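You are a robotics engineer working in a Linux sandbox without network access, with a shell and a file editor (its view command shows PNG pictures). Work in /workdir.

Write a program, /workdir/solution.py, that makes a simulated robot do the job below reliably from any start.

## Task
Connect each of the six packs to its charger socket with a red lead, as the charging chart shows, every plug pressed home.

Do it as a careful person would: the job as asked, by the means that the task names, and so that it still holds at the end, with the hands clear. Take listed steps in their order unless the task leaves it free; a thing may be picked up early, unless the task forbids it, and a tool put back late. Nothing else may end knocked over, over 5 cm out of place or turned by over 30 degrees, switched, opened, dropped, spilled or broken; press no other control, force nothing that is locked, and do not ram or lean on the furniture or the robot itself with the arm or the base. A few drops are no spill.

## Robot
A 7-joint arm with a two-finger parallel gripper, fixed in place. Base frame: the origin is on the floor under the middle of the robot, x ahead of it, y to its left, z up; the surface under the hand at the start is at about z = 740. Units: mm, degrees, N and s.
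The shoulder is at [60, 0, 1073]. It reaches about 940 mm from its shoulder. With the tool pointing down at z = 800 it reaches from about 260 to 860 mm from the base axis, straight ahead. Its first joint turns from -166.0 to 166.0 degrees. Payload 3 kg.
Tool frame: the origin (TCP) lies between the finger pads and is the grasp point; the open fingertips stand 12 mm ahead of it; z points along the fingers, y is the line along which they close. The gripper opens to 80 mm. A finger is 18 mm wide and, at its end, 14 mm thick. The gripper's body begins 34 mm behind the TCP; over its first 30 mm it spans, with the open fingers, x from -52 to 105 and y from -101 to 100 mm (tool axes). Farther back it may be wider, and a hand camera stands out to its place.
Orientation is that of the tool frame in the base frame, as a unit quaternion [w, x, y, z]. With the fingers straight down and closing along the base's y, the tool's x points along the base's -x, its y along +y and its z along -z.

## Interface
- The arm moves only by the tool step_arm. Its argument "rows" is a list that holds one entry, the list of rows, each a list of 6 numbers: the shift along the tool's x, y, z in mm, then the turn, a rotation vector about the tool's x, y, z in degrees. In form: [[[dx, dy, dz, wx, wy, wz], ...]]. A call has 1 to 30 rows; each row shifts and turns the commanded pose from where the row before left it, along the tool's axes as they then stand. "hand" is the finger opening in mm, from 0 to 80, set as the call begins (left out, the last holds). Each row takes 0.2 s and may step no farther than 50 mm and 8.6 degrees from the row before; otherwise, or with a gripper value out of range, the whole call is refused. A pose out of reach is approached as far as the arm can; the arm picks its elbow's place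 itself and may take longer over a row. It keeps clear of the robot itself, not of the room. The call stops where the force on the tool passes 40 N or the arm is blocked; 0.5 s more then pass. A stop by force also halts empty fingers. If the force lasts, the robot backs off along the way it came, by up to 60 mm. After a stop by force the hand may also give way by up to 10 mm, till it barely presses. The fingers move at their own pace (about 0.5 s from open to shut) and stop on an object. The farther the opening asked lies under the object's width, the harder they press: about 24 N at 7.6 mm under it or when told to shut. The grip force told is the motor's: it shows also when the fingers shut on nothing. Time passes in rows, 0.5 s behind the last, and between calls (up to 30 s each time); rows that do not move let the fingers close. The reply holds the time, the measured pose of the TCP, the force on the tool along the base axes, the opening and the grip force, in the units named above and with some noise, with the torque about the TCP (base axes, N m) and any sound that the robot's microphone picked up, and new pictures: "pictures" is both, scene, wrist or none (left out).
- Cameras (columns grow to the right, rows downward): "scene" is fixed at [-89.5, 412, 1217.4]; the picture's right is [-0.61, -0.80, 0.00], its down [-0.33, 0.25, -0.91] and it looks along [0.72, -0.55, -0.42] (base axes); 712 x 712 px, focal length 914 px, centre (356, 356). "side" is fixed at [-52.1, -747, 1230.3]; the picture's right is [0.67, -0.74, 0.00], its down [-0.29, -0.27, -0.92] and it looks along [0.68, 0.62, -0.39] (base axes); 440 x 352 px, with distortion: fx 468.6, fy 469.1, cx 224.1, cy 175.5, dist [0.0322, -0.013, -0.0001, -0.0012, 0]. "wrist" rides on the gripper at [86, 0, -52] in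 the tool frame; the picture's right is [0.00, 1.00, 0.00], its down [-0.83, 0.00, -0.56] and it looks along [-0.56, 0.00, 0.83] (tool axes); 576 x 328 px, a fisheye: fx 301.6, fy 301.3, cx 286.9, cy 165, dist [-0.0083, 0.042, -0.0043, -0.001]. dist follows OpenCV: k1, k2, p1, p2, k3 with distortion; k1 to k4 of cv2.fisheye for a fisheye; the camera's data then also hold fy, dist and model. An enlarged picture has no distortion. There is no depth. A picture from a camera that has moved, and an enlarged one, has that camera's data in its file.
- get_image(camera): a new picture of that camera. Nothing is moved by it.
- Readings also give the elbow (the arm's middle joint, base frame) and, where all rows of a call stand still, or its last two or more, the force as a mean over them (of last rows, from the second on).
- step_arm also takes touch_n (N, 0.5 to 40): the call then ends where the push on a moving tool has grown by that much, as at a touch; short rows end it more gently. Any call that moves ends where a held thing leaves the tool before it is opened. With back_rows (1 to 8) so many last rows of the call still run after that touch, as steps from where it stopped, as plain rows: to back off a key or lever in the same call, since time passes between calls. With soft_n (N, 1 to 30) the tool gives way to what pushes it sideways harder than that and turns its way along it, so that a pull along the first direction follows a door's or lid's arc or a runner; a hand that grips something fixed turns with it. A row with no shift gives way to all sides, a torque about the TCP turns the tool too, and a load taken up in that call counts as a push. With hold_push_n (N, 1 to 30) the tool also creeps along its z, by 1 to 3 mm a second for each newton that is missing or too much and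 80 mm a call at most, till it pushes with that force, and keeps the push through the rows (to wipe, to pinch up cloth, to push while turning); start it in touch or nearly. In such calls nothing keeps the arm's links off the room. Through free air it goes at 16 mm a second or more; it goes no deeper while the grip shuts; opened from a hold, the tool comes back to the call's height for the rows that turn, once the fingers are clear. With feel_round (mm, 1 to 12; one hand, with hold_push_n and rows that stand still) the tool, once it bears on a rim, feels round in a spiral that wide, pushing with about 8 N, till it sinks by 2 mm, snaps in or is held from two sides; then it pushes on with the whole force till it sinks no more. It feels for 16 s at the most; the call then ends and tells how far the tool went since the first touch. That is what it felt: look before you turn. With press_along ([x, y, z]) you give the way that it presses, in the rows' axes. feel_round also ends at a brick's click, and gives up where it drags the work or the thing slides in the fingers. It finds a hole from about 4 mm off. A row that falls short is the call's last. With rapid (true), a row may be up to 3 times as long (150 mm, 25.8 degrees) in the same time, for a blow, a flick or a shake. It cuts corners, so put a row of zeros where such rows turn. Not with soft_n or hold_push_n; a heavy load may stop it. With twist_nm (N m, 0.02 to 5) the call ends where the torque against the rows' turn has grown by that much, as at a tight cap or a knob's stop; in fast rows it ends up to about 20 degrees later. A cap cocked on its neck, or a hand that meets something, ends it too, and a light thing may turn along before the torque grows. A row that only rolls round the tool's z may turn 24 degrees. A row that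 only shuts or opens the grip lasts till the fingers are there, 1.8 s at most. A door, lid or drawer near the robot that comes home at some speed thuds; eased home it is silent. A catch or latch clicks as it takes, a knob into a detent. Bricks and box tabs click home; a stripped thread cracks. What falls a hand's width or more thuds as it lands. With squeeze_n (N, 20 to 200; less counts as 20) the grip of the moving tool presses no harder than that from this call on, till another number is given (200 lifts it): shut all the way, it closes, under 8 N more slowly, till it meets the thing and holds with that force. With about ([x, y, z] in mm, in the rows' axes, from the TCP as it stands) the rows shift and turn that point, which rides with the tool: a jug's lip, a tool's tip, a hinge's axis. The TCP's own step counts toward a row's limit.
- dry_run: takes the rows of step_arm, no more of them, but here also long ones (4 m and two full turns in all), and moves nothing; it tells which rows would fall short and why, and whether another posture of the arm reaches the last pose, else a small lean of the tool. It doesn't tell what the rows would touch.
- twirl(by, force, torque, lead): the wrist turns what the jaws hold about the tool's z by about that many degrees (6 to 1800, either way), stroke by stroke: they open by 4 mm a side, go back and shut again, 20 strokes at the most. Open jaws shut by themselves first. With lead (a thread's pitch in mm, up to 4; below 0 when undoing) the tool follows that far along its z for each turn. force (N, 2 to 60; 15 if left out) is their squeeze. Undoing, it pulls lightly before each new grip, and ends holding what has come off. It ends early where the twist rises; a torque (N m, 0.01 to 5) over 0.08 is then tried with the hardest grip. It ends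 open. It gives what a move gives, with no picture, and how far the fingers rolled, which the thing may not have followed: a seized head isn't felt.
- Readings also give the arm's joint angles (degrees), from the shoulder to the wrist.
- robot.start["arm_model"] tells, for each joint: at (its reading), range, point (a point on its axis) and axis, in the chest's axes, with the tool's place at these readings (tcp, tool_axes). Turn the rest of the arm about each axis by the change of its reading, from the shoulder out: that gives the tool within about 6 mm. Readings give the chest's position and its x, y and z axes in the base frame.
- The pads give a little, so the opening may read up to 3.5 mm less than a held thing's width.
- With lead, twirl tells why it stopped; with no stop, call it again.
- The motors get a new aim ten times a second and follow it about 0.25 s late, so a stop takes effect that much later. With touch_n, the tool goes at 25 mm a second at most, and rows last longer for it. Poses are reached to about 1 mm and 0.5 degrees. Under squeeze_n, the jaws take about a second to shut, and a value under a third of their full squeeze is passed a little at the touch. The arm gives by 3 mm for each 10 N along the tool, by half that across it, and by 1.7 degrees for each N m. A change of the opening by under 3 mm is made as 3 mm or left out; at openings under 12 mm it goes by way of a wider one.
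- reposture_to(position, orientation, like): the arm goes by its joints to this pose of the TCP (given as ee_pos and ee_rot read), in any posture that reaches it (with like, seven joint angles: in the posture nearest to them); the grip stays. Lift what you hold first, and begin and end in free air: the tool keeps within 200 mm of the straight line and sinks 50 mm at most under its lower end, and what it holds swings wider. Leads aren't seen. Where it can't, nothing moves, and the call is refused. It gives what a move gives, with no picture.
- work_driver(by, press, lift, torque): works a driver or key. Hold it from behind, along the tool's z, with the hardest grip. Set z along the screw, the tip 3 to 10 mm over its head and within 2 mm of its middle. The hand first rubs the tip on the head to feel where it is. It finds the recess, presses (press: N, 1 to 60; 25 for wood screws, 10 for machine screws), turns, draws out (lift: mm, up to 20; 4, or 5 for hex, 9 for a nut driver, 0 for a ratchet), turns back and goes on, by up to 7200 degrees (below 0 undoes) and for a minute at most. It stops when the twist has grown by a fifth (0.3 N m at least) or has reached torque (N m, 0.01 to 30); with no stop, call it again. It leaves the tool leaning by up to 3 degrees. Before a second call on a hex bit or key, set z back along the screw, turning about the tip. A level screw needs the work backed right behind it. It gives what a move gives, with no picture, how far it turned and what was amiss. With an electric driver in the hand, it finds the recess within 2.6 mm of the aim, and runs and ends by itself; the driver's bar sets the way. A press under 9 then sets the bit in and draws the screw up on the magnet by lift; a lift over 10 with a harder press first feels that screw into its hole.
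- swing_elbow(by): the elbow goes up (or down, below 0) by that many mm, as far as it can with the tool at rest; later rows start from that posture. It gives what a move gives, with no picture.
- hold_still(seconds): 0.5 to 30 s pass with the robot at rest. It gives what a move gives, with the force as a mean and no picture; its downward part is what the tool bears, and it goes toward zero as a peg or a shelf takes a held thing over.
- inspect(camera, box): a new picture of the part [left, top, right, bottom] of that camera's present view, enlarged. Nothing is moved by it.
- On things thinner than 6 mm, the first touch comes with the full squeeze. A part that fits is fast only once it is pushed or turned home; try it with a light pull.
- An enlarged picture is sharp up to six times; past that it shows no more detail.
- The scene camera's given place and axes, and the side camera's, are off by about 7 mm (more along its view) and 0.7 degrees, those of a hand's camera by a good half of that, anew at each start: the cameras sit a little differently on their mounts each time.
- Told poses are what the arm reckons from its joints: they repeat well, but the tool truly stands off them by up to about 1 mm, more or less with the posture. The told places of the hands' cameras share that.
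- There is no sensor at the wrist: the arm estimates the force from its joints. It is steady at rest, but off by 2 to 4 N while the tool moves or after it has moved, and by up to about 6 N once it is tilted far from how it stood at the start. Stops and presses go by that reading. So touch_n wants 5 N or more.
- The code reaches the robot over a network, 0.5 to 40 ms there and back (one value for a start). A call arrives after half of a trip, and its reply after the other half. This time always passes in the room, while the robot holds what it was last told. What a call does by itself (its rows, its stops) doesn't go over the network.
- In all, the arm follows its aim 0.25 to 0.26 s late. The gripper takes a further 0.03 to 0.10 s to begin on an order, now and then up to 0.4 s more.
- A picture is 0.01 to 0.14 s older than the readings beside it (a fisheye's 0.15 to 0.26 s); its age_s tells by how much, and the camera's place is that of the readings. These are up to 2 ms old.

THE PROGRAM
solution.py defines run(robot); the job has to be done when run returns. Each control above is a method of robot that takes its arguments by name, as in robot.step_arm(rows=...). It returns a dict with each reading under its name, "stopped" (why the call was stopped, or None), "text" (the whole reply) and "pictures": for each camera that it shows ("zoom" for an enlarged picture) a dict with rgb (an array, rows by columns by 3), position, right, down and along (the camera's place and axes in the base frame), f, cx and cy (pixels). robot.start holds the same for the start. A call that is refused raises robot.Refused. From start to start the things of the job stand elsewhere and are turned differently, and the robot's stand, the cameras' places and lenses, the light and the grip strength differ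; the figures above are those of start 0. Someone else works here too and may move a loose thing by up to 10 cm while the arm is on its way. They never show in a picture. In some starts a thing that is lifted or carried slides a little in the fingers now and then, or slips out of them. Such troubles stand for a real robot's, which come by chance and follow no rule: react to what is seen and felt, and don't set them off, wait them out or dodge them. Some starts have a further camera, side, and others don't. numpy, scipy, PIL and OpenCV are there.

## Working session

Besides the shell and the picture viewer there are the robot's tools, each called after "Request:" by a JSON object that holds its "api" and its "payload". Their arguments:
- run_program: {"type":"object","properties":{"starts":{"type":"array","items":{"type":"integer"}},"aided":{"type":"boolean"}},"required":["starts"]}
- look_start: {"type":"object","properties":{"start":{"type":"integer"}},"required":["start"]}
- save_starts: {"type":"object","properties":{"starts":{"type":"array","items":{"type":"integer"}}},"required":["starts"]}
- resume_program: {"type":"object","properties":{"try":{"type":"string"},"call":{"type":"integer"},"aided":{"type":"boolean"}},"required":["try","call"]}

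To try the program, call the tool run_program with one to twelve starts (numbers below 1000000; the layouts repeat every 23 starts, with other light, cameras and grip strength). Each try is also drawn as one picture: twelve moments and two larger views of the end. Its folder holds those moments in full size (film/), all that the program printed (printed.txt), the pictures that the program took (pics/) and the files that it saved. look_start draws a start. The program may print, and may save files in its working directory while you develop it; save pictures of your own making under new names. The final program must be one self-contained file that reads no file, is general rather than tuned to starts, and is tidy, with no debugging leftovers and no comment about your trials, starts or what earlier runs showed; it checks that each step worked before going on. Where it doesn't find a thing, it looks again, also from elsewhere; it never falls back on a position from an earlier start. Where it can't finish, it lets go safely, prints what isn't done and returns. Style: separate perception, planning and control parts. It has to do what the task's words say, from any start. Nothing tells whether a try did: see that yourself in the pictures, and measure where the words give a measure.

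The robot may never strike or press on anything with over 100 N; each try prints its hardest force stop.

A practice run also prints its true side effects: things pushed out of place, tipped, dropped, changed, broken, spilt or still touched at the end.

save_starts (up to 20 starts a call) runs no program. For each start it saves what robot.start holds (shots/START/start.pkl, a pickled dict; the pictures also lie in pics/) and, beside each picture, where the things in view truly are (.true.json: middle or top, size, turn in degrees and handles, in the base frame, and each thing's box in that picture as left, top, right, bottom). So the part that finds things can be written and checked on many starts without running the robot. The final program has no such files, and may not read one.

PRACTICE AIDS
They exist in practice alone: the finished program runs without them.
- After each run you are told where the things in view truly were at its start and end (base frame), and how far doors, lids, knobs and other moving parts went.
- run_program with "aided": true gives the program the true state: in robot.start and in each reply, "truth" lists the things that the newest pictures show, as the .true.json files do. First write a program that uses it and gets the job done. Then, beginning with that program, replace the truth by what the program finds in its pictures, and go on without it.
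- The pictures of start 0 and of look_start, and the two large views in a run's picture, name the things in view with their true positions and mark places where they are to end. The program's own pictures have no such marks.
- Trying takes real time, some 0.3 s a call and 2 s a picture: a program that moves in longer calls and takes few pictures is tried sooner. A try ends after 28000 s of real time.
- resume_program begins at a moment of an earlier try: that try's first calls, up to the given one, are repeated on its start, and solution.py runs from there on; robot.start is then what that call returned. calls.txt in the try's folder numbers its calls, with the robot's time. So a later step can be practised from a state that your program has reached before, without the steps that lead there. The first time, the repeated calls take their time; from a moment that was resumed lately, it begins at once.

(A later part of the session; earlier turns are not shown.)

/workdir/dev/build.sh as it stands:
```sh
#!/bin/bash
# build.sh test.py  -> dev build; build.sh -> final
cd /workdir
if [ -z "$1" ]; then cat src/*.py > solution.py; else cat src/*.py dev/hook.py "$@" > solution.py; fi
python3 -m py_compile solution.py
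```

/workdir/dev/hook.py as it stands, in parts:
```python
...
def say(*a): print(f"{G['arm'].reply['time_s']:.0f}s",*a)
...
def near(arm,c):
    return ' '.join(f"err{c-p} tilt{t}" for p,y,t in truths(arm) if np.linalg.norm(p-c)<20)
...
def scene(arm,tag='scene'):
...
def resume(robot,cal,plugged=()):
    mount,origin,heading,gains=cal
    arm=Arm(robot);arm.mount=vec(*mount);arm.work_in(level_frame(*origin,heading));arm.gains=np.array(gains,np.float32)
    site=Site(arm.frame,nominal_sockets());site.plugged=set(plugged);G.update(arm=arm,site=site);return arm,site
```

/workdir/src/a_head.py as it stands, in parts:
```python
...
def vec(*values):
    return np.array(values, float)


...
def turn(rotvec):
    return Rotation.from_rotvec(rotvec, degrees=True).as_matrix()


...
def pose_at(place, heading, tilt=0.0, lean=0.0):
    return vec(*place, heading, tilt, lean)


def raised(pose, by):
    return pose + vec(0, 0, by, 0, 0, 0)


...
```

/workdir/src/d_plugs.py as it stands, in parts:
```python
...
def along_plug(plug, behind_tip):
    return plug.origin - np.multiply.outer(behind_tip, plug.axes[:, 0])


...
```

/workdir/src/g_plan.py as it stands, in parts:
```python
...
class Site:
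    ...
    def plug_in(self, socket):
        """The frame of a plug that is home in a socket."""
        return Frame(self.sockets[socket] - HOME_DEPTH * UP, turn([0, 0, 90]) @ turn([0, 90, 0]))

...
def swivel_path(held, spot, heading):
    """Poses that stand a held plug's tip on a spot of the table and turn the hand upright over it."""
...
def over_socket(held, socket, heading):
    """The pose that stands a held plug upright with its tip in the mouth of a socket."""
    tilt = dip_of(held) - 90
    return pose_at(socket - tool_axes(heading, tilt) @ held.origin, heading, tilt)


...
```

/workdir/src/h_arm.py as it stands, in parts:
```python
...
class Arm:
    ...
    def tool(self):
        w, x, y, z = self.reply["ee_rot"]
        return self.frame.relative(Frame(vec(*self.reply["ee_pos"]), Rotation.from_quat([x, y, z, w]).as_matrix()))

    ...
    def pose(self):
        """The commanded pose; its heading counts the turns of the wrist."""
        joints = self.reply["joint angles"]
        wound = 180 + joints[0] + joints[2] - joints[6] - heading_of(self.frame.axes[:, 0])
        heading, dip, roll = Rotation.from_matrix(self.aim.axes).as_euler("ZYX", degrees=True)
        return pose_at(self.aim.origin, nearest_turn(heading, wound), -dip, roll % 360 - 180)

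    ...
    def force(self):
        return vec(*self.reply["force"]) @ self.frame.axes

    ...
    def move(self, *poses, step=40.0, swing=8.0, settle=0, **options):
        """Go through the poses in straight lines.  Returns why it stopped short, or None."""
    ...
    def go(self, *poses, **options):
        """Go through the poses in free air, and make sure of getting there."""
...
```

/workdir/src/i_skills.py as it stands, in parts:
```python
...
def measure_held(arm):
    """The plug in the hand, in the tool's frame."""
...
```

Request:
{"api": "run_program", "payload": {"starts": [0,13,20,4], "aided": true}}

```text
start 0: the program crashed; ended at 171 s after 107 calls; force stops 0; side effects: ch lead2 a is still touched; ch lead2 is still touched; picture: runs/025_start0/film.png
truly, at the start (base frame, mm): charging lead middle [659.0, 33.0, 754.0]; yellow plug middle [756.0, 3.0, 745.0], turned -104.0 degrees; yellow plug middle [556.0, 52.0, 745.0], turned -104.0 degrees; charging lead middle [640.0, 85.0, 743.0]; yellow plug middle [741.0, 65.0, 745.0], turned -101.0 degrees; yellow plug middle [539.0, 105.0, 745.0], turned -101.0 degrees; charging lead middle [550.0, 155.0, 743.0]; yellow plug middle [652.0, 168.0, 745.0], turned -83.0 degrees; yellow plug middle [447.0, 143.0, 745.0], turned -83.0 degrees; charging lead middle [697.0, -328.0, 744.0]; yellow plug middle [799.0, -318.0, 745.0], turned -85.0 degrees; yellow plug middle [594.0, -335.0, 745.0], turned -85.0 degrees; charging lead middle [562.0, -371.0, 743.0]; yellow plug middle [660.0, -405.0, 745.0], turned -109.0 degrees; yellow plug middle [465.0, -336.0, 745.0], turned -109.0 degrees; charging lead middle [629.0, -461.0, 743.0]
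truly, at the end (base frame, mm): charging lead middle [659.0, 33.0, 754.0]; yellow plug middle [756.0, 3.0, 745.0], turned -104.0 degrees; yellow plug middle [556.0, 52.0, 745.0], turned -104.0 degrees; charging lead middle [640.0, 85.0, 743.0]; yellow plug middle [741.0, 65.0, 745.0], turned -101.0 degrees; yellow plug middle [539.0, 105.0, 745.0], turned -101.0 degrees; charging lead middle [499.0, -77.0, 835.0]; yellow plug middle [449.0, -14.0, 789.0], turned 61.0 degrees; yellow plug middle [519.0, -119.0, 784.0], turned 1.0 degrees; charging lead middle [697.0, -328.0, 744.0]; yellow plug middle [799.0, -318.0, 745.0], turned -85.0 degrees; yellow plug middle [594.0, -335.0, 745.0], turned -85.0 degrees; charging lead middle [562.0, -371.0, 743.0]; yellow plug middle [660.0, -405.0, 745.0], turned -109.0 degrees; yellow plug middle [465.0, -336.0, 745.0], turned -109.0 degrees; charging lead middle [629.0, -461.0, 743.0]
CAL= ([-3.731, 1.748, 5.766, -0.142, -0.04, 0.216], [519.03, -142.59, 739.96], -0.021, [0.9801, 0.9974, 1.0238]) [97.3 -0.  51. ]
43s pick [-64.3 287.   14.  187.   12.    0. ] w 16.0 dz0.7
71s plug [-134.3 -118.4    5.8] h-92 p-1 r-0 err[0.7 0.1 0.8] tilt90
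79s pick [-134.  -108.7   15.2  268.3   46.     0. ] w 16.0 dz0.1
82s  held [13.7 -0.2 25.6] 42 W 
91s  held [-7.3 -0.3 31.8] 87 W err[-0.4  0.1  0.4] tilt16
98s  held [-7.3 -0.4 31.5] 88 W err[0.1 0.1 0.7] tilt1
108s  pressed [ 0.2 -1.9 -7.7] [ 0.  -1.7  0.3] ['snap']
113s PACK 3  p3:0.3/4
123s plug [-72.4 133.6  17.9] h133 p50 r158 err[-0.4  0.   0.9] tilt41
130s pick [-68.5 128.6  27.9 150.6   0.  -12. ] w 16.3 dz-0.3
133s  held [18.7 -0.1 24. ] 48 W 
143s  held [12.  -0.3 27.7] 60 W 
151s  held [ 7.5 -0.  29.4] 68 W 
159s  held [ 6.1 -0.2 28.9] 74 W 
166s  held [ 2.1  0.  28.9] 83 W err[-0.3  0.4  1.3] tilt21
171s TROUBLE in stand_up the plug would not stand upright in the fingers [-68.5 128.6  60.  150.6  15.    0. ] 16.3
Traceback (most recent call last):
  File "solution.py", line 1271, in run
    try: _run(robot)
         ~~~~^^^^^^^
  File "solution.py", line 1204, in run
    connect(arm, site, pack, chart[pack], side)
    ~~~~~~~^^^^^^^^^^^^^^^^^^^^^^^^^^^^^^^^^^^^
  File "solution.py", line 1196, in connect
    plug_into_charger(arm, site, stand_up(arm, site), pack, socket)
                                 ~~~~~~~~^^^^^^^^^^^
  File "solution.py", line 1252, in g
    try: r=f(*a,**k)
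           ~^^^^^^^^
  File "solution.py", line 1097, in stand_up
    raise Trouble("the plug would not stand upright in the fingers")
<run_path>.Trouble: the plug would not stand upright in the fingers

start 13: the program crashed; ended at 182 s after 112 calls; force stops 1, the hardest at 40 N; side effects: ch lead0 a is still touched; picture: runs/025_start13/film.png
truly, at the start (base frame, mm): charging lead middle [330.0, 555.0, 743.0]; yellow plug middle [401.0, 630.0, 745.0], turned -44.0 degrees; yellow plug middle [260.0, 481.0, 745.0], turned -44.0 degrees; charging lead middle [327.0, 681.0, 757.0]; yellow plug middle [426.0, 711.0, 745.0], turned -71.0 degrees; yellow plug middle [228.0, 648.0, 746.0], turned -73.0 degrees; charging lead middle [252.0, 650.0, 743.0]; yellow plug middle [340.0, 704.0, 745.0], turned -58.0 degrees; yellow plug middle [164.0, 596.0, 745.0], turned -58.0 degrees; charging lead middle [615.0, 233.0, 745.0]; yellow plug middle [673.0, 319.0, 746.0], turned -33.0 degrees; yellow plug middle [555.0, 149.0, 745.0], turned -37.0 degrees; charging lead middle [665.0, 260.0, 745.0]; yellow plug middle [734.0, 339.0, 745.0], turned -44.0 degrees; yellow plug middle [603.0, 178.0, 746.0], turned -36.0 degrees; charging lead middle [748.0, 242.0, 743.0]
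truly, at the end (base frame, mm): charging lead middle [373.0, 415.0, 829.0]; yellow plug middle [286.0, 433.0, 789.0], turned 97.0 degrees; yellow plug middle [415.0, 390.0, 784.0], turned 45.0 degrees; charging lead middle [327.0, 681.0, 757.0]; yellow plug middle [426.0, 711.0, 745.0], turned -71.0 degrees; yellow plug middle [228.0, 648.0, 746.0], turned -73.0 degrees; charging lead middle [252.0, 650.0, 743.0]; yellow plug middle [340.0, 704.0, 745.0], turned -58.0 degrees; yellow plug middle [164.0, 596.0, 745.0], turned -58.0 degrees; charging lead middle [615.0, 233.0, 745.0]; yellow plug middle [555.0, 149.0, 745.0], turned -37.0 degrees; charging lead middle [665.0, 260.0, 745.0]; yellow plug middle [734.0, 339.0, 745.0], turned -44.0 degrees; yellow plug middle [603.0, 178.0, 746.0], turned -36.0 degrees; charging lead middle [748.0, 242.0, 743.0]; yellow plug middle [819.0, 317.0, 745.0], turned -43.0 degrees
CAL= ([-1.634, 0.848, 7.371, 0.187, -0.07, -0.072], [432.74, 372.26, 740.5], 44.999, [1.0093, 1.0072, 0.9841]) [97.3  0.  51.2]
43s pick [-37.2 199.6  14.  180.   12.    0. ] w 16.0 dz1.8
70s plug [-134.5 -119.2    5.3] h-90 p-1 r0 err[-0.2 -0.   0.8] tilt90
78s pick [-134.6 -109.6   15.2  270.3   46.     0. ] w 16.0 dz0.3
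81s  held [12.5  0.1 26.8] 43 W 
90s  held [-6.8  0.4 32.5] 84 W err[0.2 1.1 0.5] tilt19
96s  held [-9.1  0.3 32.5] 88 W err[-0.1  0.9  0. ] tilt16
104s  held [-9.   0.2 32.2] 89 W err[-0.1  1.   0.7] tilt1
115s  pressed [ 0.3  1.5 -7.8] [ 0.6 -1.4  0.1] ['snap']
120s PACK 3  p3:-0.2/2
129s plug [-57.9 147.7  17.8] h124 p51 r157 err[0.1 1.  1.3] tilt40
136s pick [-54.8 142.2  27.9 142.4   0.  -12. ] w 16.2 dz-0.3
139s  held [19.3  0.1 23.3] 43 W 
148s  held [19.   0.1 23.4] 44 W 
157s  held [18.9 -0.2 23.8] 43 W 
165s  held [19.2 -0.  23.8] 44 W 
174s  held [18.9  0.2 23.9] 43 W 
182s TROUBLE in stand_up the plug would not stand upright in the fingers [-54.8 142.2  60.  142.4  15.    0. ] 16.2
Traceback (most recent call last):
  File "solution.py", line 1271, in run
    try: _run(robot)
         ~~~~^^^^^^^
  File "solution.py", line 1204, in run
    connect(arm, site, pack, chart[pack], side)
    ~~~~~~~^^^^^^^^^^^^^^^^^^^^^^^^^^^^^^^^^^^^
  File "solution.py", line 1196, in connect
    plug_into_charger(arm, site, stand_up(arm, site), pack, socket)
                                 ~~~~~~~~^^^^^^^^^^^
  File "solution.py", line 1252, in g
    try: r=f(*a,**k)
           ~^^^^^^^^
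  File "solution.py", line 1097, in stand_up
    raise Trouble("the plug would not stand upright in the fingers")
<run_path>.Trouble: the plug would not stand upright in the fingers

start 20: the program crashed; ended at 185 s after 112 calls; force stops 0; side effects: ch lead1 a is still touched; picture: runs/025_start20/film.png
truly, at the start (base frame, mm): charging lead middle [703.0, 227.0, 743.0]; yellow plug middle [802.0, 255.0, 745.0], turned -74.0 degrees; yellow plug middle [604.0, 198.0, 745.0], turned -74.0 degrees; charging lead middle [569.0, 234.0, 743.0]; yellow plug middle [665.0, 270.0, 745.0], turned -70.0 degrees; yellow plug middle [472.0, 198.0, 745.0], turned -70.0 degrees; charging lead middle [626.0, 335.0, 743.0]; yellow plug middle [725.0, 365.0, 745.0], turned -73.0 degrees; yellow plug middle [528.0, 306.0, 745.0], turned -73.0 degrees; charging lead middle [637.0, -166.0, 743.0]; yellow plug middle [730.0, -129.0, 745.0], turned -76.0 degrees; yellow plug middle [530.0, -179.0, 745.0], turned -76.0 degrees; charging lead middle [608.0, -223.0, 743.0]; yellow plug middle [710.0, -215.0, 745.0], turned -85.0 degrees; yellow plug middle [505.0, -231.0, 745.0], turned -85.0 degrees; charging lead middle [625.0, -307.0, 743.0]
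truly, at the end (base frame, mm): charging lead middle [703.0, 227.0, 743.0]; yellow plug middle [802.0, 255.0, 745.0], turned -74.0 degrees; yellow plug middle [604.0, 198.0, 745.0], turned -74.0 degrees; charging lead middle [502.0, 72.0, 832.0]; yellow plug middle [442.0, 138.0, 792.0], turned 66.0 degrees; yellow plug middle [519.0, 32.0, 784.0], turned 1.0 degrees; charging lead middle [626.0, 335.0, 743.0]; yellow plug middle [725.0, 365.0, 745.0], turned -73.0 degrees; yellow plug middle [528.0, 306.0, 745.0], turned -73.0 degrees; charging lead middle [637.0, -166.0, 743.0]; yellow plug middle [730.0, -129.0, 745.0], turned -76.0 degrees; yellow plug middle [530.0, -179.0, 745.0], turned -76.0 degrees; charging lead middle [608.0, -223.0, 743.0]; yellow plug middle [710.0, -215.0, 745.0], turned -85.0 degrees; yellow plug middle [505.0, -231.0, 745.0], turned -85.0 degrees; charging lead middle [625.0, -307.0, 743.0]
CAL= ([-5.741, 0.581, 0.884, -0.048, -0.388, 0.269], [519.17, 6.94, 740.13], -0.127, [0.9958, 0.9975, 1.0058]) [97.3 -0.  51.1]
42s pick [-39.8 194.   14.  194.2  12.    0. ] w 16.0 dz0.6
70s plug [-135.3 -116.9    5.1] h-90 p-1 r-1 err[0.6 0.3 0.2] tilt90
78s pick [-135.3 -107.4   15.2  270.    46.     0. ] w 16.0 dz0.8
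80s  held [14.6 -0.2 26.2] 39 W 
90s  held [-5.4 -0.2 33.4] 84 W err[ 0.  -0.8  0.8] tilt20
96s  held [-7.3 -0.1 33.4] 88 W err[0.2 0.  0.3] tilt16
104s  held [-6.5 -0.1 34. ] 85 W err[ 0.3 -0.4  0. ] tilt4
118s  pressed [-0.5 -0.5 -9.1] [ 1.3 -1.7  1.9] ['snap']
123s PACK 3  p3:0.2/1
133s plug [-74.4 133.1  17.9] h132 p51 r150 err[ 0.1  0.2 -0. ] tilt40
141s pick [-70.4 128.2  28.  155.8   0.  -12. ] w 16.0 dz-1.0
143s  held [19.5  0.  23. ] 48 W 
152s  held [19.4  0.  23. ] 48 W 
160s  held [19.   0.1 23.1] 49 W 
169s  held [19.  -0.2 23.3] 49 W 
178s  held [18.9  0.1 23.3] 48 W 
185s TROUBLE in stand_up the plug would not stand upright in the fingers [-70.4 128.2  60.  155.8  15.    0. ] 16.0
Traceback (most recent call last):
  File "solution.py", line 1271, in run
    try: _run(robot)
         ~~~~^^^^^^^
  File "solution.py", line 1204, in run
    connect(arm, site, pack, chart[pack], side)
    ~~~~~~~^^^^^^^^^^^^^^^^^^^^^^^^^^^^^^^^^^^^
  File "solution.py", line 1196, in connect
    plug_into_charger(arm, site, stand_up(arm, site), pack, socket)
                                 ~~~~~~~~^^^^^^^^^^^
  File "solution.py", line 1252, in g
    try: r=f(*a,**k)
           ~^^^^^^^^
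  File "solution.py", line 1097, in stand_up
    raise Trouble("the plug would not stand upright in the fingers")
<run_path>.Trouble: the plug would not stand upright in the fingers

start 4: the program crashed; ended at 189 s after 115 calls; force stops 0; side effects: ch lead1 a is still touched; picture: runs/025_start4/film.png
truly, at the start (base frame, mm): charging lead middle [650.0, 91.0, 743.0]; yellow plug middle [747.0, 75.0, 745.0], turned -93.0 degrees; yellow plug middle [542.0, 85.0, 745.0], turned -93.0 degrees; charging lead middle [674.0, 141.0, 743.0]; yellow plug middle [776.0, 135.0, 745.0], turned -93.0 degrees; yellow plug middle [571.0, 147.0, 745.0], turned -93.0 degrees; charging lead middle [692.0, 180.0, 743.0]; yellow plug middle [795.0, 172.0, 745.0], turned -94.0 degrees; yellow plug middle [589.0, 188.0, 745.0], turned -94.0 degrees; charging lead middle [632.0, -296.0, 745.0]; yellow plug middle [736.0, -313.0, 746.0], turned -102.0 degrees; yellow plug middle [530.0, -289.0, 745.0], turned -93.0 degrees; charging lead middle [674.0, -307.0, 744.0]; yellow plug middle [770.0, -337.0, 745.0], turned -104.0 degrees; yellow plug middle [579.0, -268.0, 750.0], turned -113.0 degrees; charging lead middle [651.0, -408.0, 743.0]
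truly, at the end (base frame, mm): charging lead middle [650.0, 91.0, 743.0]; yellow plug middle [747.0, 75.0, 745.0], turned -93.0 degrees; yellow plug middle [542.0, 85.0, 745.0], turned -93.0 degrees; charging lead middle [514.0, -20.0, 831.0]; yellow plug middle [446.0, 39.0, 789.0], turned 48.0 degrees; yellow plug middle [568.0, -68.0, 785.0], turned 1.0 degrees; charging lead middle [692.0, 180.0, 743.0]; yellow plug middle [795.0, 172.0, 745.0], turned -94.0 degrees; yellow plug middle [589.0, 188.0, 745.0], turned -94.0 degrees; yellow plug middle [736.0, -313.0, 746.0], turned -102.0 degrees; yellow plug middle [530.0, -289.0, 745.0], turned -93.0 degrees; charging lead middle [674.0, -307.0, 744.0]; yellow plug middle [770.0, -337.0, 745.0], turned -104.0 degrees; charging lead middle [651.0, -408.0, 743.0]; yellow plug middle [753.0, -422.0, 745.0], turned -98.0 degrees; yellow plug middle [548.0, -395.0, 745.0], turned -98.0 degrees
CAL= ([-0.635, 3.053, -4.366, 0.654, -0.003, -0.147], [568.5, -93.22, 740.13], 0.004, [0.9961, 0.9904, 1.0141]) [97.3  0.1 51. ]
43s pick [ 10.1 239.   14.  177.3  12.    0. ] w 16.0 dz0.2
71s plug [-135.8 -117.7    5.3] h-91 p-1 r-0 err[-0.2  0.1  0.5] tilt90
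79s pick [-135.6 -108.1   15.2  269.1   46.     0. ] w 16.0 dz0.4
82s  held [13.6  0.8 26.4] 40 W 
91s  held [-6.5  0.5 33.2] 85 W err[-0.7 -0.4 -0.1] tilt18
98s  held [-9.4  0.6 32.7] 92 W err[ 0.   0.4 -0.4] tilt13
105s  held [-8.7  0.5 32.1] 91 W err[-0.7 -0.5  0.9] tilt2
127s  pressed [  0.7  -4.5 -12.4] [-0.1 -3.7 -0.1] ['snap']
132s PACK 3  p3:0.2/6
143s plug [-51.7 143.3  17.7] h120 p51 r159 err[-0.2  0.1  0.8] tilt40
150s pick [-49.  137.7  27.8 138.5   0.  -12. ] w 16.2 dz0.0
153s  held [21.3 -0.2 24.1] 42 W 
162s  held [15.6 -0.6 27.8] 58 W 
170s  held [ 5.6 -0.5 29.9] 79 W 
177s  held [ 4.1 -0.1 30.3] 82 W err[-0.5  0.4 -0.6] tilt23
184s  held [ 3.  -0.3 30.4] 81 W err[-0.1 -0.7 -0.7] tilt22
189s TROUBLE in stand_up the plug would not stand upright in the fingers [-120.   130.    60.   138.5   15.     0. ] 16.2
Traceback (most recent call last):
  File "solution.py", line 1271, in run
    try: _run(robot)
         ~~~~^^^^^^^
  File "solution.py", line 1204, in run
    connect(arm, site, pack, chart[pack], side)
    ~~~~~~~^^^^^^^^^^^^^^^^^^^^^^^^^^^^^^^^^^^^
  File "solution.py", line 1196, in connect
    plug_into_charger(arm, site, stand_up(arm, site), pack, socket)
                                 ~~~~~~~~^^^^^^^^^^^
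  File "solution.py", line 1252, in g
    try: r=f(*a,**k)
           ~^^^^^^^^
  File "solution.py", line 1097, in stand_up
    raise Trouble("the plug would not stand upright in the fingers")
<run_path>.Trouble: the plug would not stand upright in the fingers
```

```bash
cd /workdir; grep -E " 14[0-9]\.[0-9] s" runs/025_start20/calls.txt | head; cat > dev/t_a.py <<'EOF'
def _run(robot):
    arm,site=resume(robot,([-5.741, 0.581, 0.884, -0.048, -0.388, 0.269], [519.17, 6.94, 740.13], -0.127, [0.9958, 0.9975, 1.0058]),[2])
    spot=arm.pose[:3];heading=arm.pose[3];lookout=pose_at((*spot[:2],60),heading,15)
    held=measure_held(arm)
    path=swivel_path(held,spot,heading)
    arm.go(raised(path[0], 14), step=15)
    for k in range(0,len(path),2):
        s=arm.move(*path[k:k+2],step=3,swing=5,settle=2);say(path[k:k+2][-1],arm.tool.origin-path[k:k+2][-1][:3],arm.force@turn([0,0,heading]),s)
        if k%4==0: scene(arm)
    arm.go(raised(path[-1], 15), lookout, step=15);measure_held(arm)
EOF
dev/build.sh dev/t_a.py
```

```text
85 140.8 s step_arm
86 142.5 s step_arm
87 143.4 s step_arm
88 143.4 s inspect
89 145.5 s step_arm
90 149.6 s step_arm
```

Request:
{"api": "resume_program", "payload": {"try": "025_start20", "call": 86, "aided": true}}

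```text
start 20: the program ran to its end; ended at 158 s after 18 calls; force stops 0; side effects: ch lead1 a is still touched; picture: runs/026_start20/film.png
truly, at the start (base frame, mm): charging lead middle [703.0, 227.0, 743.0]; yellow plug middle [802.0, 255.0, 745.0], turned -74.0 degrees; yellow plug middle [604.0, 198.0, 745.0], turned -74.0 degrees; charging lead middle [569.0, 234.0, 743.0]; yellow plug middle [665.0, 270.0, 745.0], turned -70.0 degrees; yellow plug middle [472.0, 198.0, 745.0], turned -70.0 degrees; charging lead middle [626.0, 335.0, 743.0]; yellow plug middle [725.0, 365.0, 745.0], turned -73.0 degrees; yellow plug middle [528.0, 306.0, 745.0], turned -73.0 degrees; charging lead middle [637.0, -166.0, 743.0]; yellow plug middle [730.0, -129.0, 745.0], turned -76.0 degrees; yellow plug middle [530.0, -179.0, 745.0], turned -76.0 degrees; charging lead middle [608.0, -223.0, 743.0]; yellow plug middle [710.0, -215.0, 745.0], turned -85.0 degrees; yellow plug middle [505.0, -231.0, 745.0], turned -85.0 degrees; charging lead middle [625.0, -307.0, 743.0]
truly, at the end (base frame, mm): charging lead middle [703.0, 227.0, 743.0]; yellow plug middle [802.0, 255.0, 745.0], turned -74.0 degrees; yellow plug middle [604.0, 198.0, 745.0], turned -74.0 degrees; charging lead middle [503.0, 72.0, 832.0]; yellow plug middle [443.0, 139.0, 793.0], turned 65.0 degrees; yellow plug middle [519.0, 32.0, 784.0], turned 1.0 degrees; charging lead middle [626.0, 335.0, 743.0]; yellow plug middle [725.0, 365.0, 745.0], turned -73.0 degrees; yellow plug middle [528.0, 306.0, 745.0], turned -73.0 degrees; charging lead middle [637.0, -166.0, 743.0]; yellow plug middle [730.0, -129.0, 745.0], turned -76.0 degrees; yellow plug middle [530.0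, -179.0, 745.0], turned -76.0 degrees; charging lead middle [608.0, -223.0, 743.0]; yellow plug middle [710.0, -215.0, 745.0], turned -85.0 degrees; yellow plug middle [505.0, -231.0, 745.0], turned -85.0 degrees; charging lead middle [625.0, -307.0, 743.0]
143s  held [19.2  0.3 23. ] 49 W 
148s [-67.3 127.3  26.3 155.6 -32.    0. ] [ 0.9 -0.2  3.7] [-2.3 -0.7 10.5] None
149s [-70.4 128.7  26.3 155.6 -32.    0. ] [ 1.6 -0.3  3.8] [-2.7 -0.4 10.3] None
150s [-71.2 129.1  26.2 155.6 -27.4   0. ] [ 1.7 -0.2  3.6] [-2.3 -0.6 11.4] None
152s [-70.8 128.9  26.1 155.6 -20.2   0. ] [ 2.  -0.2  3.4] [-1.1  0.2 11.9] None
153s [-70.4 128.7  25.9 155.6 -12.9   0. ] [1.7 0.1 2.4] [-1.3 -0.8  9.2] None
154s [-70.  128.5  25.7 155.6  -5.6   0. ] [1.  0.9 1.7] [0.3 0.5 4.4] None
156s [-69.8 128.4  25.6 155.6  -2.    0. ] [ 0.1 -0.   0.9] [ 1.  -0.4  3.1] None
158s  held [19.   0.  23.2] 50 W
```

```bash
cd /workdir; grep -E " (9[6-9]|10[0-9])\.[0-9] s" runs/025_start0/calls.txt | head -12; cat > dev/t_a.py <<'EOF'
def _run(robot):
    arm,site=resume(robot,([-3.731, 1.748, 5.766, -0.142, -0.04, 0.216], [519.03, -142.59, 739.96], -0.021, [0.9801, 0.9974, 1.0238]),[])
    held=measure_held(arm)
    mouth=over_socket(held,site.sockets[2],270)
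    for dx,dy in ((0,1.5),(0,-1.5),(2,0),(0,0)):
        m=mouth+vec(dx,dy,0,0,0,0)
        arm.go(raised(m,20),raised(m,2),step=10,settle=3);f0=arm.force;print('off',dx,dy)
        for d in ((1,2.5,4,5.5) if dx or dy else (1,2,3,4,5,6,7,8,9,10,11,12,13,14,15,16,17,18)):
            arm.move(raised(m,-d),step=1,settle=3)
            print(' ',d,arm.tool.origin-mouth[:3],arm.force-f0,arm.sounds,near(arm,along_plug(site.plug_in(2),19)) if d>9 else '')
    scene(arm)
EOF
dev/build.sh dev/t_a.py
```

```text
54 97.4 s step_arm
55 98.3 s step_arm
56 98.4 s inspect
57 98.7 s get_image
58 100.3 s step_arm
59 101.4 s step_arm
60 102.9 s step_arm
61 108.5 s step_arm
62 108.5 s get_image
63 108.5 s inspect
64 109.9 s step_arm
```

Request:
{"api": "resume_program", "payload": {"try": "025_start0", "call": 54, "aided": true}}

```text
start 0: the program ran to its end; ended at 158 s after 48 calls; force stops 1, the hardest at 40 N; side effects: ch lead2 b is still touched; ch lead2 is still touched; picture: runs/027_start0/film.png
truly, at the start (base frame, mm): charging lead middle [659.0, 33.0, 754.0]; yellow plug middle [756.0, 3.0, 745.0], turned -104.0 degrees; yellow plug middle [556.0, 52.0, 745.0], turned -104.0 degrees; charging lead middle [640.0, 85.0, 743.0]; yellow plug middle [741.0, 65.0, 745.0], turned -101.0 degrees; yellow plug middle [539.0, 105.0, 745.0], turned -101.0 degrees; charging lead middle [550.0, 155.0, 743.0]; yellow plug middle [652.0, 168.0, 745.0], turned -83.0 degrees; yellow plug middle [447.0, 143.0, 745.0], turned -83.0 degrees; charging lead middle [697.0, -328.0, 744.0]; yellow plug middle [799.0, -318.0, 745.0], turned -85.0 degrees; yellow plug middle [594.0, -335.0, 745.0], turned -85.0 degrees; charging lead middle [562.0, -371.0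, 743.0]; yellow plug middle [660.0, -405.0, 745.0], turned -109.0 degrees; yellow plug middle [465.0, -336.0, 745.0], turned -109.0 degrees; charging lead middle [629.0, -461.0, 743.0]
truly, at the end (base frame, mm): charging lead middle [659.0, 33.0, 754.0]; yellow plug middle [756.0, 3.0, 745.0], turned -104.0 degrees; yellow plug middle [556.0, 52.0, 745.0], turned -104.0 degrees; charging lead middle [640.0, 85.0, 743.0]; yellow plug middle [741.0, 65.0, 745.0], turned -101.0 degrees; yellow plug middle [539.0, 105.0, 745.0], turned -101.0 degrees; charging lead middle [496.0, -73.0, 812.0]; yellow plug middle [459.0, 0.0, 755.0], turned 30.0 degrees; yellow plug middle [520.0, -120.0, 790.0], turned 1.0 degrees; charging lead middle [697.0, -328.0, 744.0]; yellow plug middle [799.0, -318.0, 745.0], turned -85.0 degrees; yellow plug middle [594.0, -335.0, 745.0], turned -85.0 degrees; charging lead middle [562.0, -371.0, 743.0]; yellow plug middle [660.0, -405.0, 745.0], turned -109.0 degrees; yellow plug middle [465.0, -336.0, 745.0], turned -109.0 degrees; charging lead middle [629.0, -461.0, 743.0]
98s  held [-7.5 -0.5 31.5] 88 W err[0.3 0.2 1. ] tilt1
off 0 1.5
  1 [-0.3  1.6 -0.4] [-0.2  0.5  2.5] [] 
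  2.5 [-0.3  1.6 -0.4] [-1.1  0.4  5.2] [] 
  4 [-0.2  1.5 -0.5] [-2.7  0.7 10.3] [] 
  5.5 [-0.1  1.5 -0.5] [-3.7  0.7 12.7] [] 
off 0 -1.5
  1 [-0.6 -0.9 -0.3] [-0.4 -0.3  2.7] [] 
  2.5 [-0.6 -0.9 -1.2] [-0.4 -0.5  3.9] [] 
  4 [-0.5 -0.9 -1.4] [-1.4 -0.2  6.3] [] 
  5.5 [-0.3 -1.  -1.6] [-1.5 -0.   8.1] [] 
off 2 0
  1 [1.3 0.9 0. ] [ 0.1 -0.2 -0.2] [] 
  2.5 [ 1.3  0.8 -0.4] [-0.7  0.2  2.4] [] 
  4 [ 1.4  0.7 -0.5] [-2.3  1.1  7.6] [] 
  5.5 [ 1.4  0.7 -0.5] [-3.1  1.3 10.1] [] 
off 0 0
  1 [-0.3  1.6  0.1] [ 0.9  0.2 -0.1] [] 
  2 [-0.3  1.5 -0.3] [ 1.2 -0.2  2. ] [] 
  3 [-0.2  1.4 -0.3] [1.  0.3 3.2] [] 
  4 [-0.2  1.4 -0.4] [0.1 0.7 5.7] [] 
  5 [-0.2  1.3 -0.4] [-0.7  0.9  8.3] [] 
  6 [-0.1  1.3 -0.4] [-1.4  1.3 11. ] [] 
  7 [-0.   1.2 -0.4] [-2.   1.4 13.3] [] 
  8 [-0.1  0.8 -1. ] [-2.6  1.3 15.7] [] 
  9 [-0.   0.7 -1. ] [-1.4  0.5 17.8] [] 
  10 [-0.   0.5 -1.1] [-2.2  0.2 20. ] [] err[ 0.  -0.6 -7.3] tilt4
  11 [ 0.2  0.2 -1.1] [-2.9  0.1 22.4] [] err[ 0.  -0.6 -7.3] tilt4
  12 [ 0.4  0.1 -1.1] [-5.3 -0.9 25.5] [] err[ 0.  -0.6 -7.3] tilt5
  13 [ 0.5  0.1 -1.1] [-4.1 -1.9 27.7] [] err[ 0.  -0.6 -7.3] tilt5
  14 [ 0.6  0.1 -1.2] [-4.9 -2.1 30. ] [] err[ 0.  -0.6 -7.3] tilt5
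  15 [ 0.3 -0.8 -2.9] [ 2.1  1.  -0.3] [] err[ 0.   0.4 -7.3] tilt8
  16 [ 0.7 -3.7 -5.3] [-6.8 -5.7 27.8] [] err[-1.   2.4 -6.3] tilt14
  17 [ 0.7 -3.7 -5.8] [-4.8 -5.6 25.5] [] err[-1.   2.4 -6.3] tilt14
  18 [ 0.8 -3.7 -6.9] [-5.9 -5.3 27.1] [] err[-1.   2.4 -6.3] tilt15
```

```bash
cd /workdir; cat > dev/t_a.py <<'EOF'
def settle_at(arm,goal):
    cmd=goal.copy();E=[]
    for k in range(8):
        arm.move(cmd,step=10,settle=1)
        e=goal[:3]-arm.tool.origin;E.append(round(float(np.linalg.norm(e[:2])),1))
        if np.linalg.norm(e[:2])<0.25: break
        cmd[:3]+=e*0.8
    return cmd,E
def _run(robot):
    arm,site=resume(robot,([-3.731, 1.748, 5.766, -0.142, -0.04, 0.216], [519.03, -142.59, 739.96], -0.021, [0.9801, 0.9974, 1.0238]),[])
    held=measure_held(arm)
    mouth=over_socket(held,site.sockets[2],270)
    arm.go(raised(mouth,20),step=10)
    for dx,dy in ((0,0),(0,.5),(0,1),(0,-.5),(0,-1),(0,-1.5),(.5,0),(1,0),(1.5,0),(-.5,0),(-1,0),(-1.5,0),(0,0)):
        m=mouth+vec(dx,dy,0,0,0,0)
        arm.go(raised(m,4),step=5)
        cmd,E=settle_at(arm,raised(m,1));f0=arm.force
        out=''
        for d in (2.5,4.5):
            arm.move(raised(cmd,-d),step=1,settle=1);out+=f" {arm.tool.origin-mouth[:3]} {(arm.force-f0)[2]:.0f}N"
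        print(dx,dy,E,out)
    for d in range(6,19,1):
        arm.move(raised(cmd,-d),step=1,settle=3)
        print(' ',d,arm.tool.origin-mouth[:3],arm.force-f0,arm.sounds,near(arm,along_plug(site.plug_in(2),19)) if d>9 else '')
EOF
dev/build.sh dev/t_a.py
```

```text
(no output)
```

Request:
{"api": "resume_program", "payload": {"try": "025_start0", "call": 54, "aided": true}}

```text
start 0: the program ran to its end; ended at 248 s after 152 calls; force stops 0; side effects: ch lead2 b is still touched; ch lead2 is still touched; picture: runs/028_start0/film.png
truly, at the start (base frame, mm): charging lead middle [659.0, 33.0, 754.0]; yellow plug middle [756.0, 3.0, 745.0], turned -104.0 degrees; yellow plug middle [556.0, 52.0, 745.0], turned -104.0 degrees; charging lead middle [640.0, 85.0, 743.0]; yellow plug middle [741.0, 65.0, 745.0], turned -101.0 degrees; yellow plug middle [539.0, 105.0, 745.0], turned -101.0 degrees; charging lead middle [550.0, 155.0, 743.0]; yellow plug middle [652.0, 168.0, 745.0], turned -83.0 degrees; yellow plug middle [447.0, 143.0, 745.0], turned -83.0 degrees; charging lead middle [697.0, -328.0, 744.0]; yellow plug middle [799.0, -318.0, 745.0], turned -85.0 degrees; yellow plug middle [594.0, -335.0, 745.0], turned -85.0 degrees; charging lead middle [562.0, -371.0, 743.0]; yellow plug middle [660.0, -405.0, 745.0], turned -109.0 degrees; yellow plug middle [465.0, -336.0, 745.0], turned -109.0 degrees; charging lead middle [629.0, -461.0, 743.0]
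truly, at the end (base frame, mm): charging lead middle [659.0, 33.0, 754.0]; yellow plug middle [756.0, 3.0, 745.0], turned -104.0 degrees; yellow plug middle [556.0, 52.0, 745.0], turned -104.0 degrees; charging lead middle [640.0, 85.0, 743.0]; yellow plug middle [741.0, 65.0, 745.0], turned -101.0 degrees; yellow plug middle [539.0, 105.0, 745.0], turned -101.0 degrees; charging lead middle [497.0, -72.0, 814.0]; yellow plug middle [450.0, -4.0, 756.0], turned 49.0 degrees; yellow plug middle [519.0, -118.0, 784.0], turned 0.0 degrees; charging lead middle [697.0, -328.0, 744.0]; yellow plug middle [799.0, -318.0, 745.0], turned -85.0 degrees; yellow plug middle [594.0, -335.0, 745.0], turned -85.0 degrees; charging lead middle [562.0, -371.0, 743.0]; yellow plug middle [660.0, -405.0, 745.0], turned -109.0 degrees; yellow plug middle [465.0, -336.0, 745.0], turned -109.0 degrees; charging lead middle [629.0, -461.0, 743.0]
98s  held [-7.6 -0.5 31.5] 87 W err[0.3 0.3 0.9] tilt1
0 0 [0.8, 0.3, 0.8, 0.4, 0.4, 0.8, 0.3, 0.4]  [ 0.7 -0.1 -0.4] 3N [ 0.7 -0.4 -1.6] 6N
0 0.5 [0.4, 0.1]  [-0.1  0.4 -0.8] 3N [ 0.3  0.2 -1.3] 4N
0 1 [0.7, 0.5, 0.6, 0.2]  [ 0.5  1.  -1.1] 3N [ 0.5  1.  -1.5] 6N
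0 -0.5 [0.8, 0.9, 0.9, 1.9, 0.4, 0.4, 0.9, 0.2]  [ 0.3 -0.2 -1. ] 3N [ 0.4 -0.2 -1.4] 6N
0 -1 [1.0, 0.7, 0.8, 0.7, 0.8, 1.0, 0.4, 1.0]  [ 0.7 -1.4 -0.3] 3N [ 0.6 -1.3 -1.3] 6N
0 -1.5 [0.1]  [-0.2 -1.2 -1.3] 5N [-0.2 -1.3 -1.8] 8N
0.5 0 [1.0, 0.6, 0.6, 0.5, 0.5, 0.7, 0.7, 0.2]  [ 1.   0.2 -1. ] 3N [ 0.9  0.2 -1. ] 7N
1 0 [1.0, 0.9, 0.8, 0.4, 0.4, 0.4, 0.4, 0.4]  [ 1.   0.4 -0. ] 3N [ 1.   0.1 -1. ] 6N
1.5 0 [0.7, 0.7, 0.8, 0.6, 0.7, 0.6, 0.8, 0.5]  [ 1.9 -1.1 -0.3] 2N [ 1.8 -1.1 -0.3] 6N
-0.5 0 [1.1, 1.1, 0.8, 0.7, 1.1, 0.3, 0.3, 0.9]  [-0.3 -0.5 -1.1] 4N [-0.3 -0.4 -1.3] 6N
-1 0 [1.7, 0.7, 0.6, 0.6, 0.6, 0.4, 0.3, 0.3]  [-0.7  0.1 -0.4] 3N [-0.8 -0.2 -0.8] 5N
-1.5 0 [2.1, 0.9, 0.4, 0.4, 0.3, 0.3, 0.7, 0.5]  [-1.2 -0.1 -0.4] 2N [-1.1 -0.1 -0.8] 5N
0 0 [2.7, 1.3, 1.1, 0.3, 0.3, 0.4, 0.4, 0.8]  [-0.4  0.1 -0.1] 3N [-0.1  0.2 -1. ] 5N
  6 [ 0.1  0.1 -1.5] [-3.1 -0.1  7.6] [] 
  7 [ 0.3  0.1 -2.3] [-2.9  0.4  8.4] [] 
  8 [ 0.3  0.1 -2.5] [-3.5  0.6  9.6] [] 
  9 [ 0.5 -0.1 -3.1] [-4.7  0.5 13. ] [] 
  10 [ 0.5 -0.1 -3.4] [-3.4 -0.7 14.3] [] err[ 0.   0.4 -4.3] tilt0
  11 [ 0.5  0.1 -5.5] [-1.5 -0.6 12.1] ['snap'] err[ 0.   0.4 -1.3] tilt0
  12 [ 0.5  0.1 -5.9] [-1.5 -0.5 12.1] ['snap'] err[ 0.   0.4 -1.3] tilt0
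  13 [ 0.5 -0.  -7.2] [-2.1 -0.2 12.8] ['snap'] err[ 0.   0.4 -0.3] tilt0
  14 [ 0.5 -0.  -7.2] [-2.9  0.3 15.6] ['snap'] err[ 0.   0.4 -0.3] tilt0
  15 [ 0.5 -0.  -7.3] [-3.8  0.4 18.2] ['snap'] err[ 0.   0.4 -0.3] tilt1
  16 [ 0.5 -0.1 -7.4] [-4.6  0.4 20.5] ['snap'] err[ 0.   0.4 -0.3] tilt1
  17 [ 0.5 -0.4 -7.6] [-5.4  0.5 22.8] ['snap'] err[ 0.   0.4 -0.3] tilt1
  18 [ 0.5 -0.4 -7.6] [-5.5  0.5 22.7] ['snap'] err[ 0.   0.4 -0.3] tilt1
```

```bash
cd /workdir; ls; ls src dev; wc -l src/*
```

```text
__pycache__
dev
pics
runs
shots
solution.py
src
start0
v
dev:
ba0.py
ba1.py
ba2.py
base.py
build.sh
hook.py
lib.py
mont.py
none.py
show.py
t_a.py
t_common.py
t_one.py
t_survey.py
t_two.py

src:
a_head.py
b_view.py
c_station.py
d_plugs.py
e_chart.py
f_cables.py
g_plan.py
h_arm.py
i_skills.py
j_job.py
  148 src/a_head.py
   90 src/b_view.py
   98 src/c_station.py
  227 src/d_plugs.py
   50 src/e_chart.py
   73 src/f_cables.py
  163 src/g_plan.py
  100 src/h_arm.py
  182 src/i_skills.py
   73 src/j_job.py
 1204 total
```

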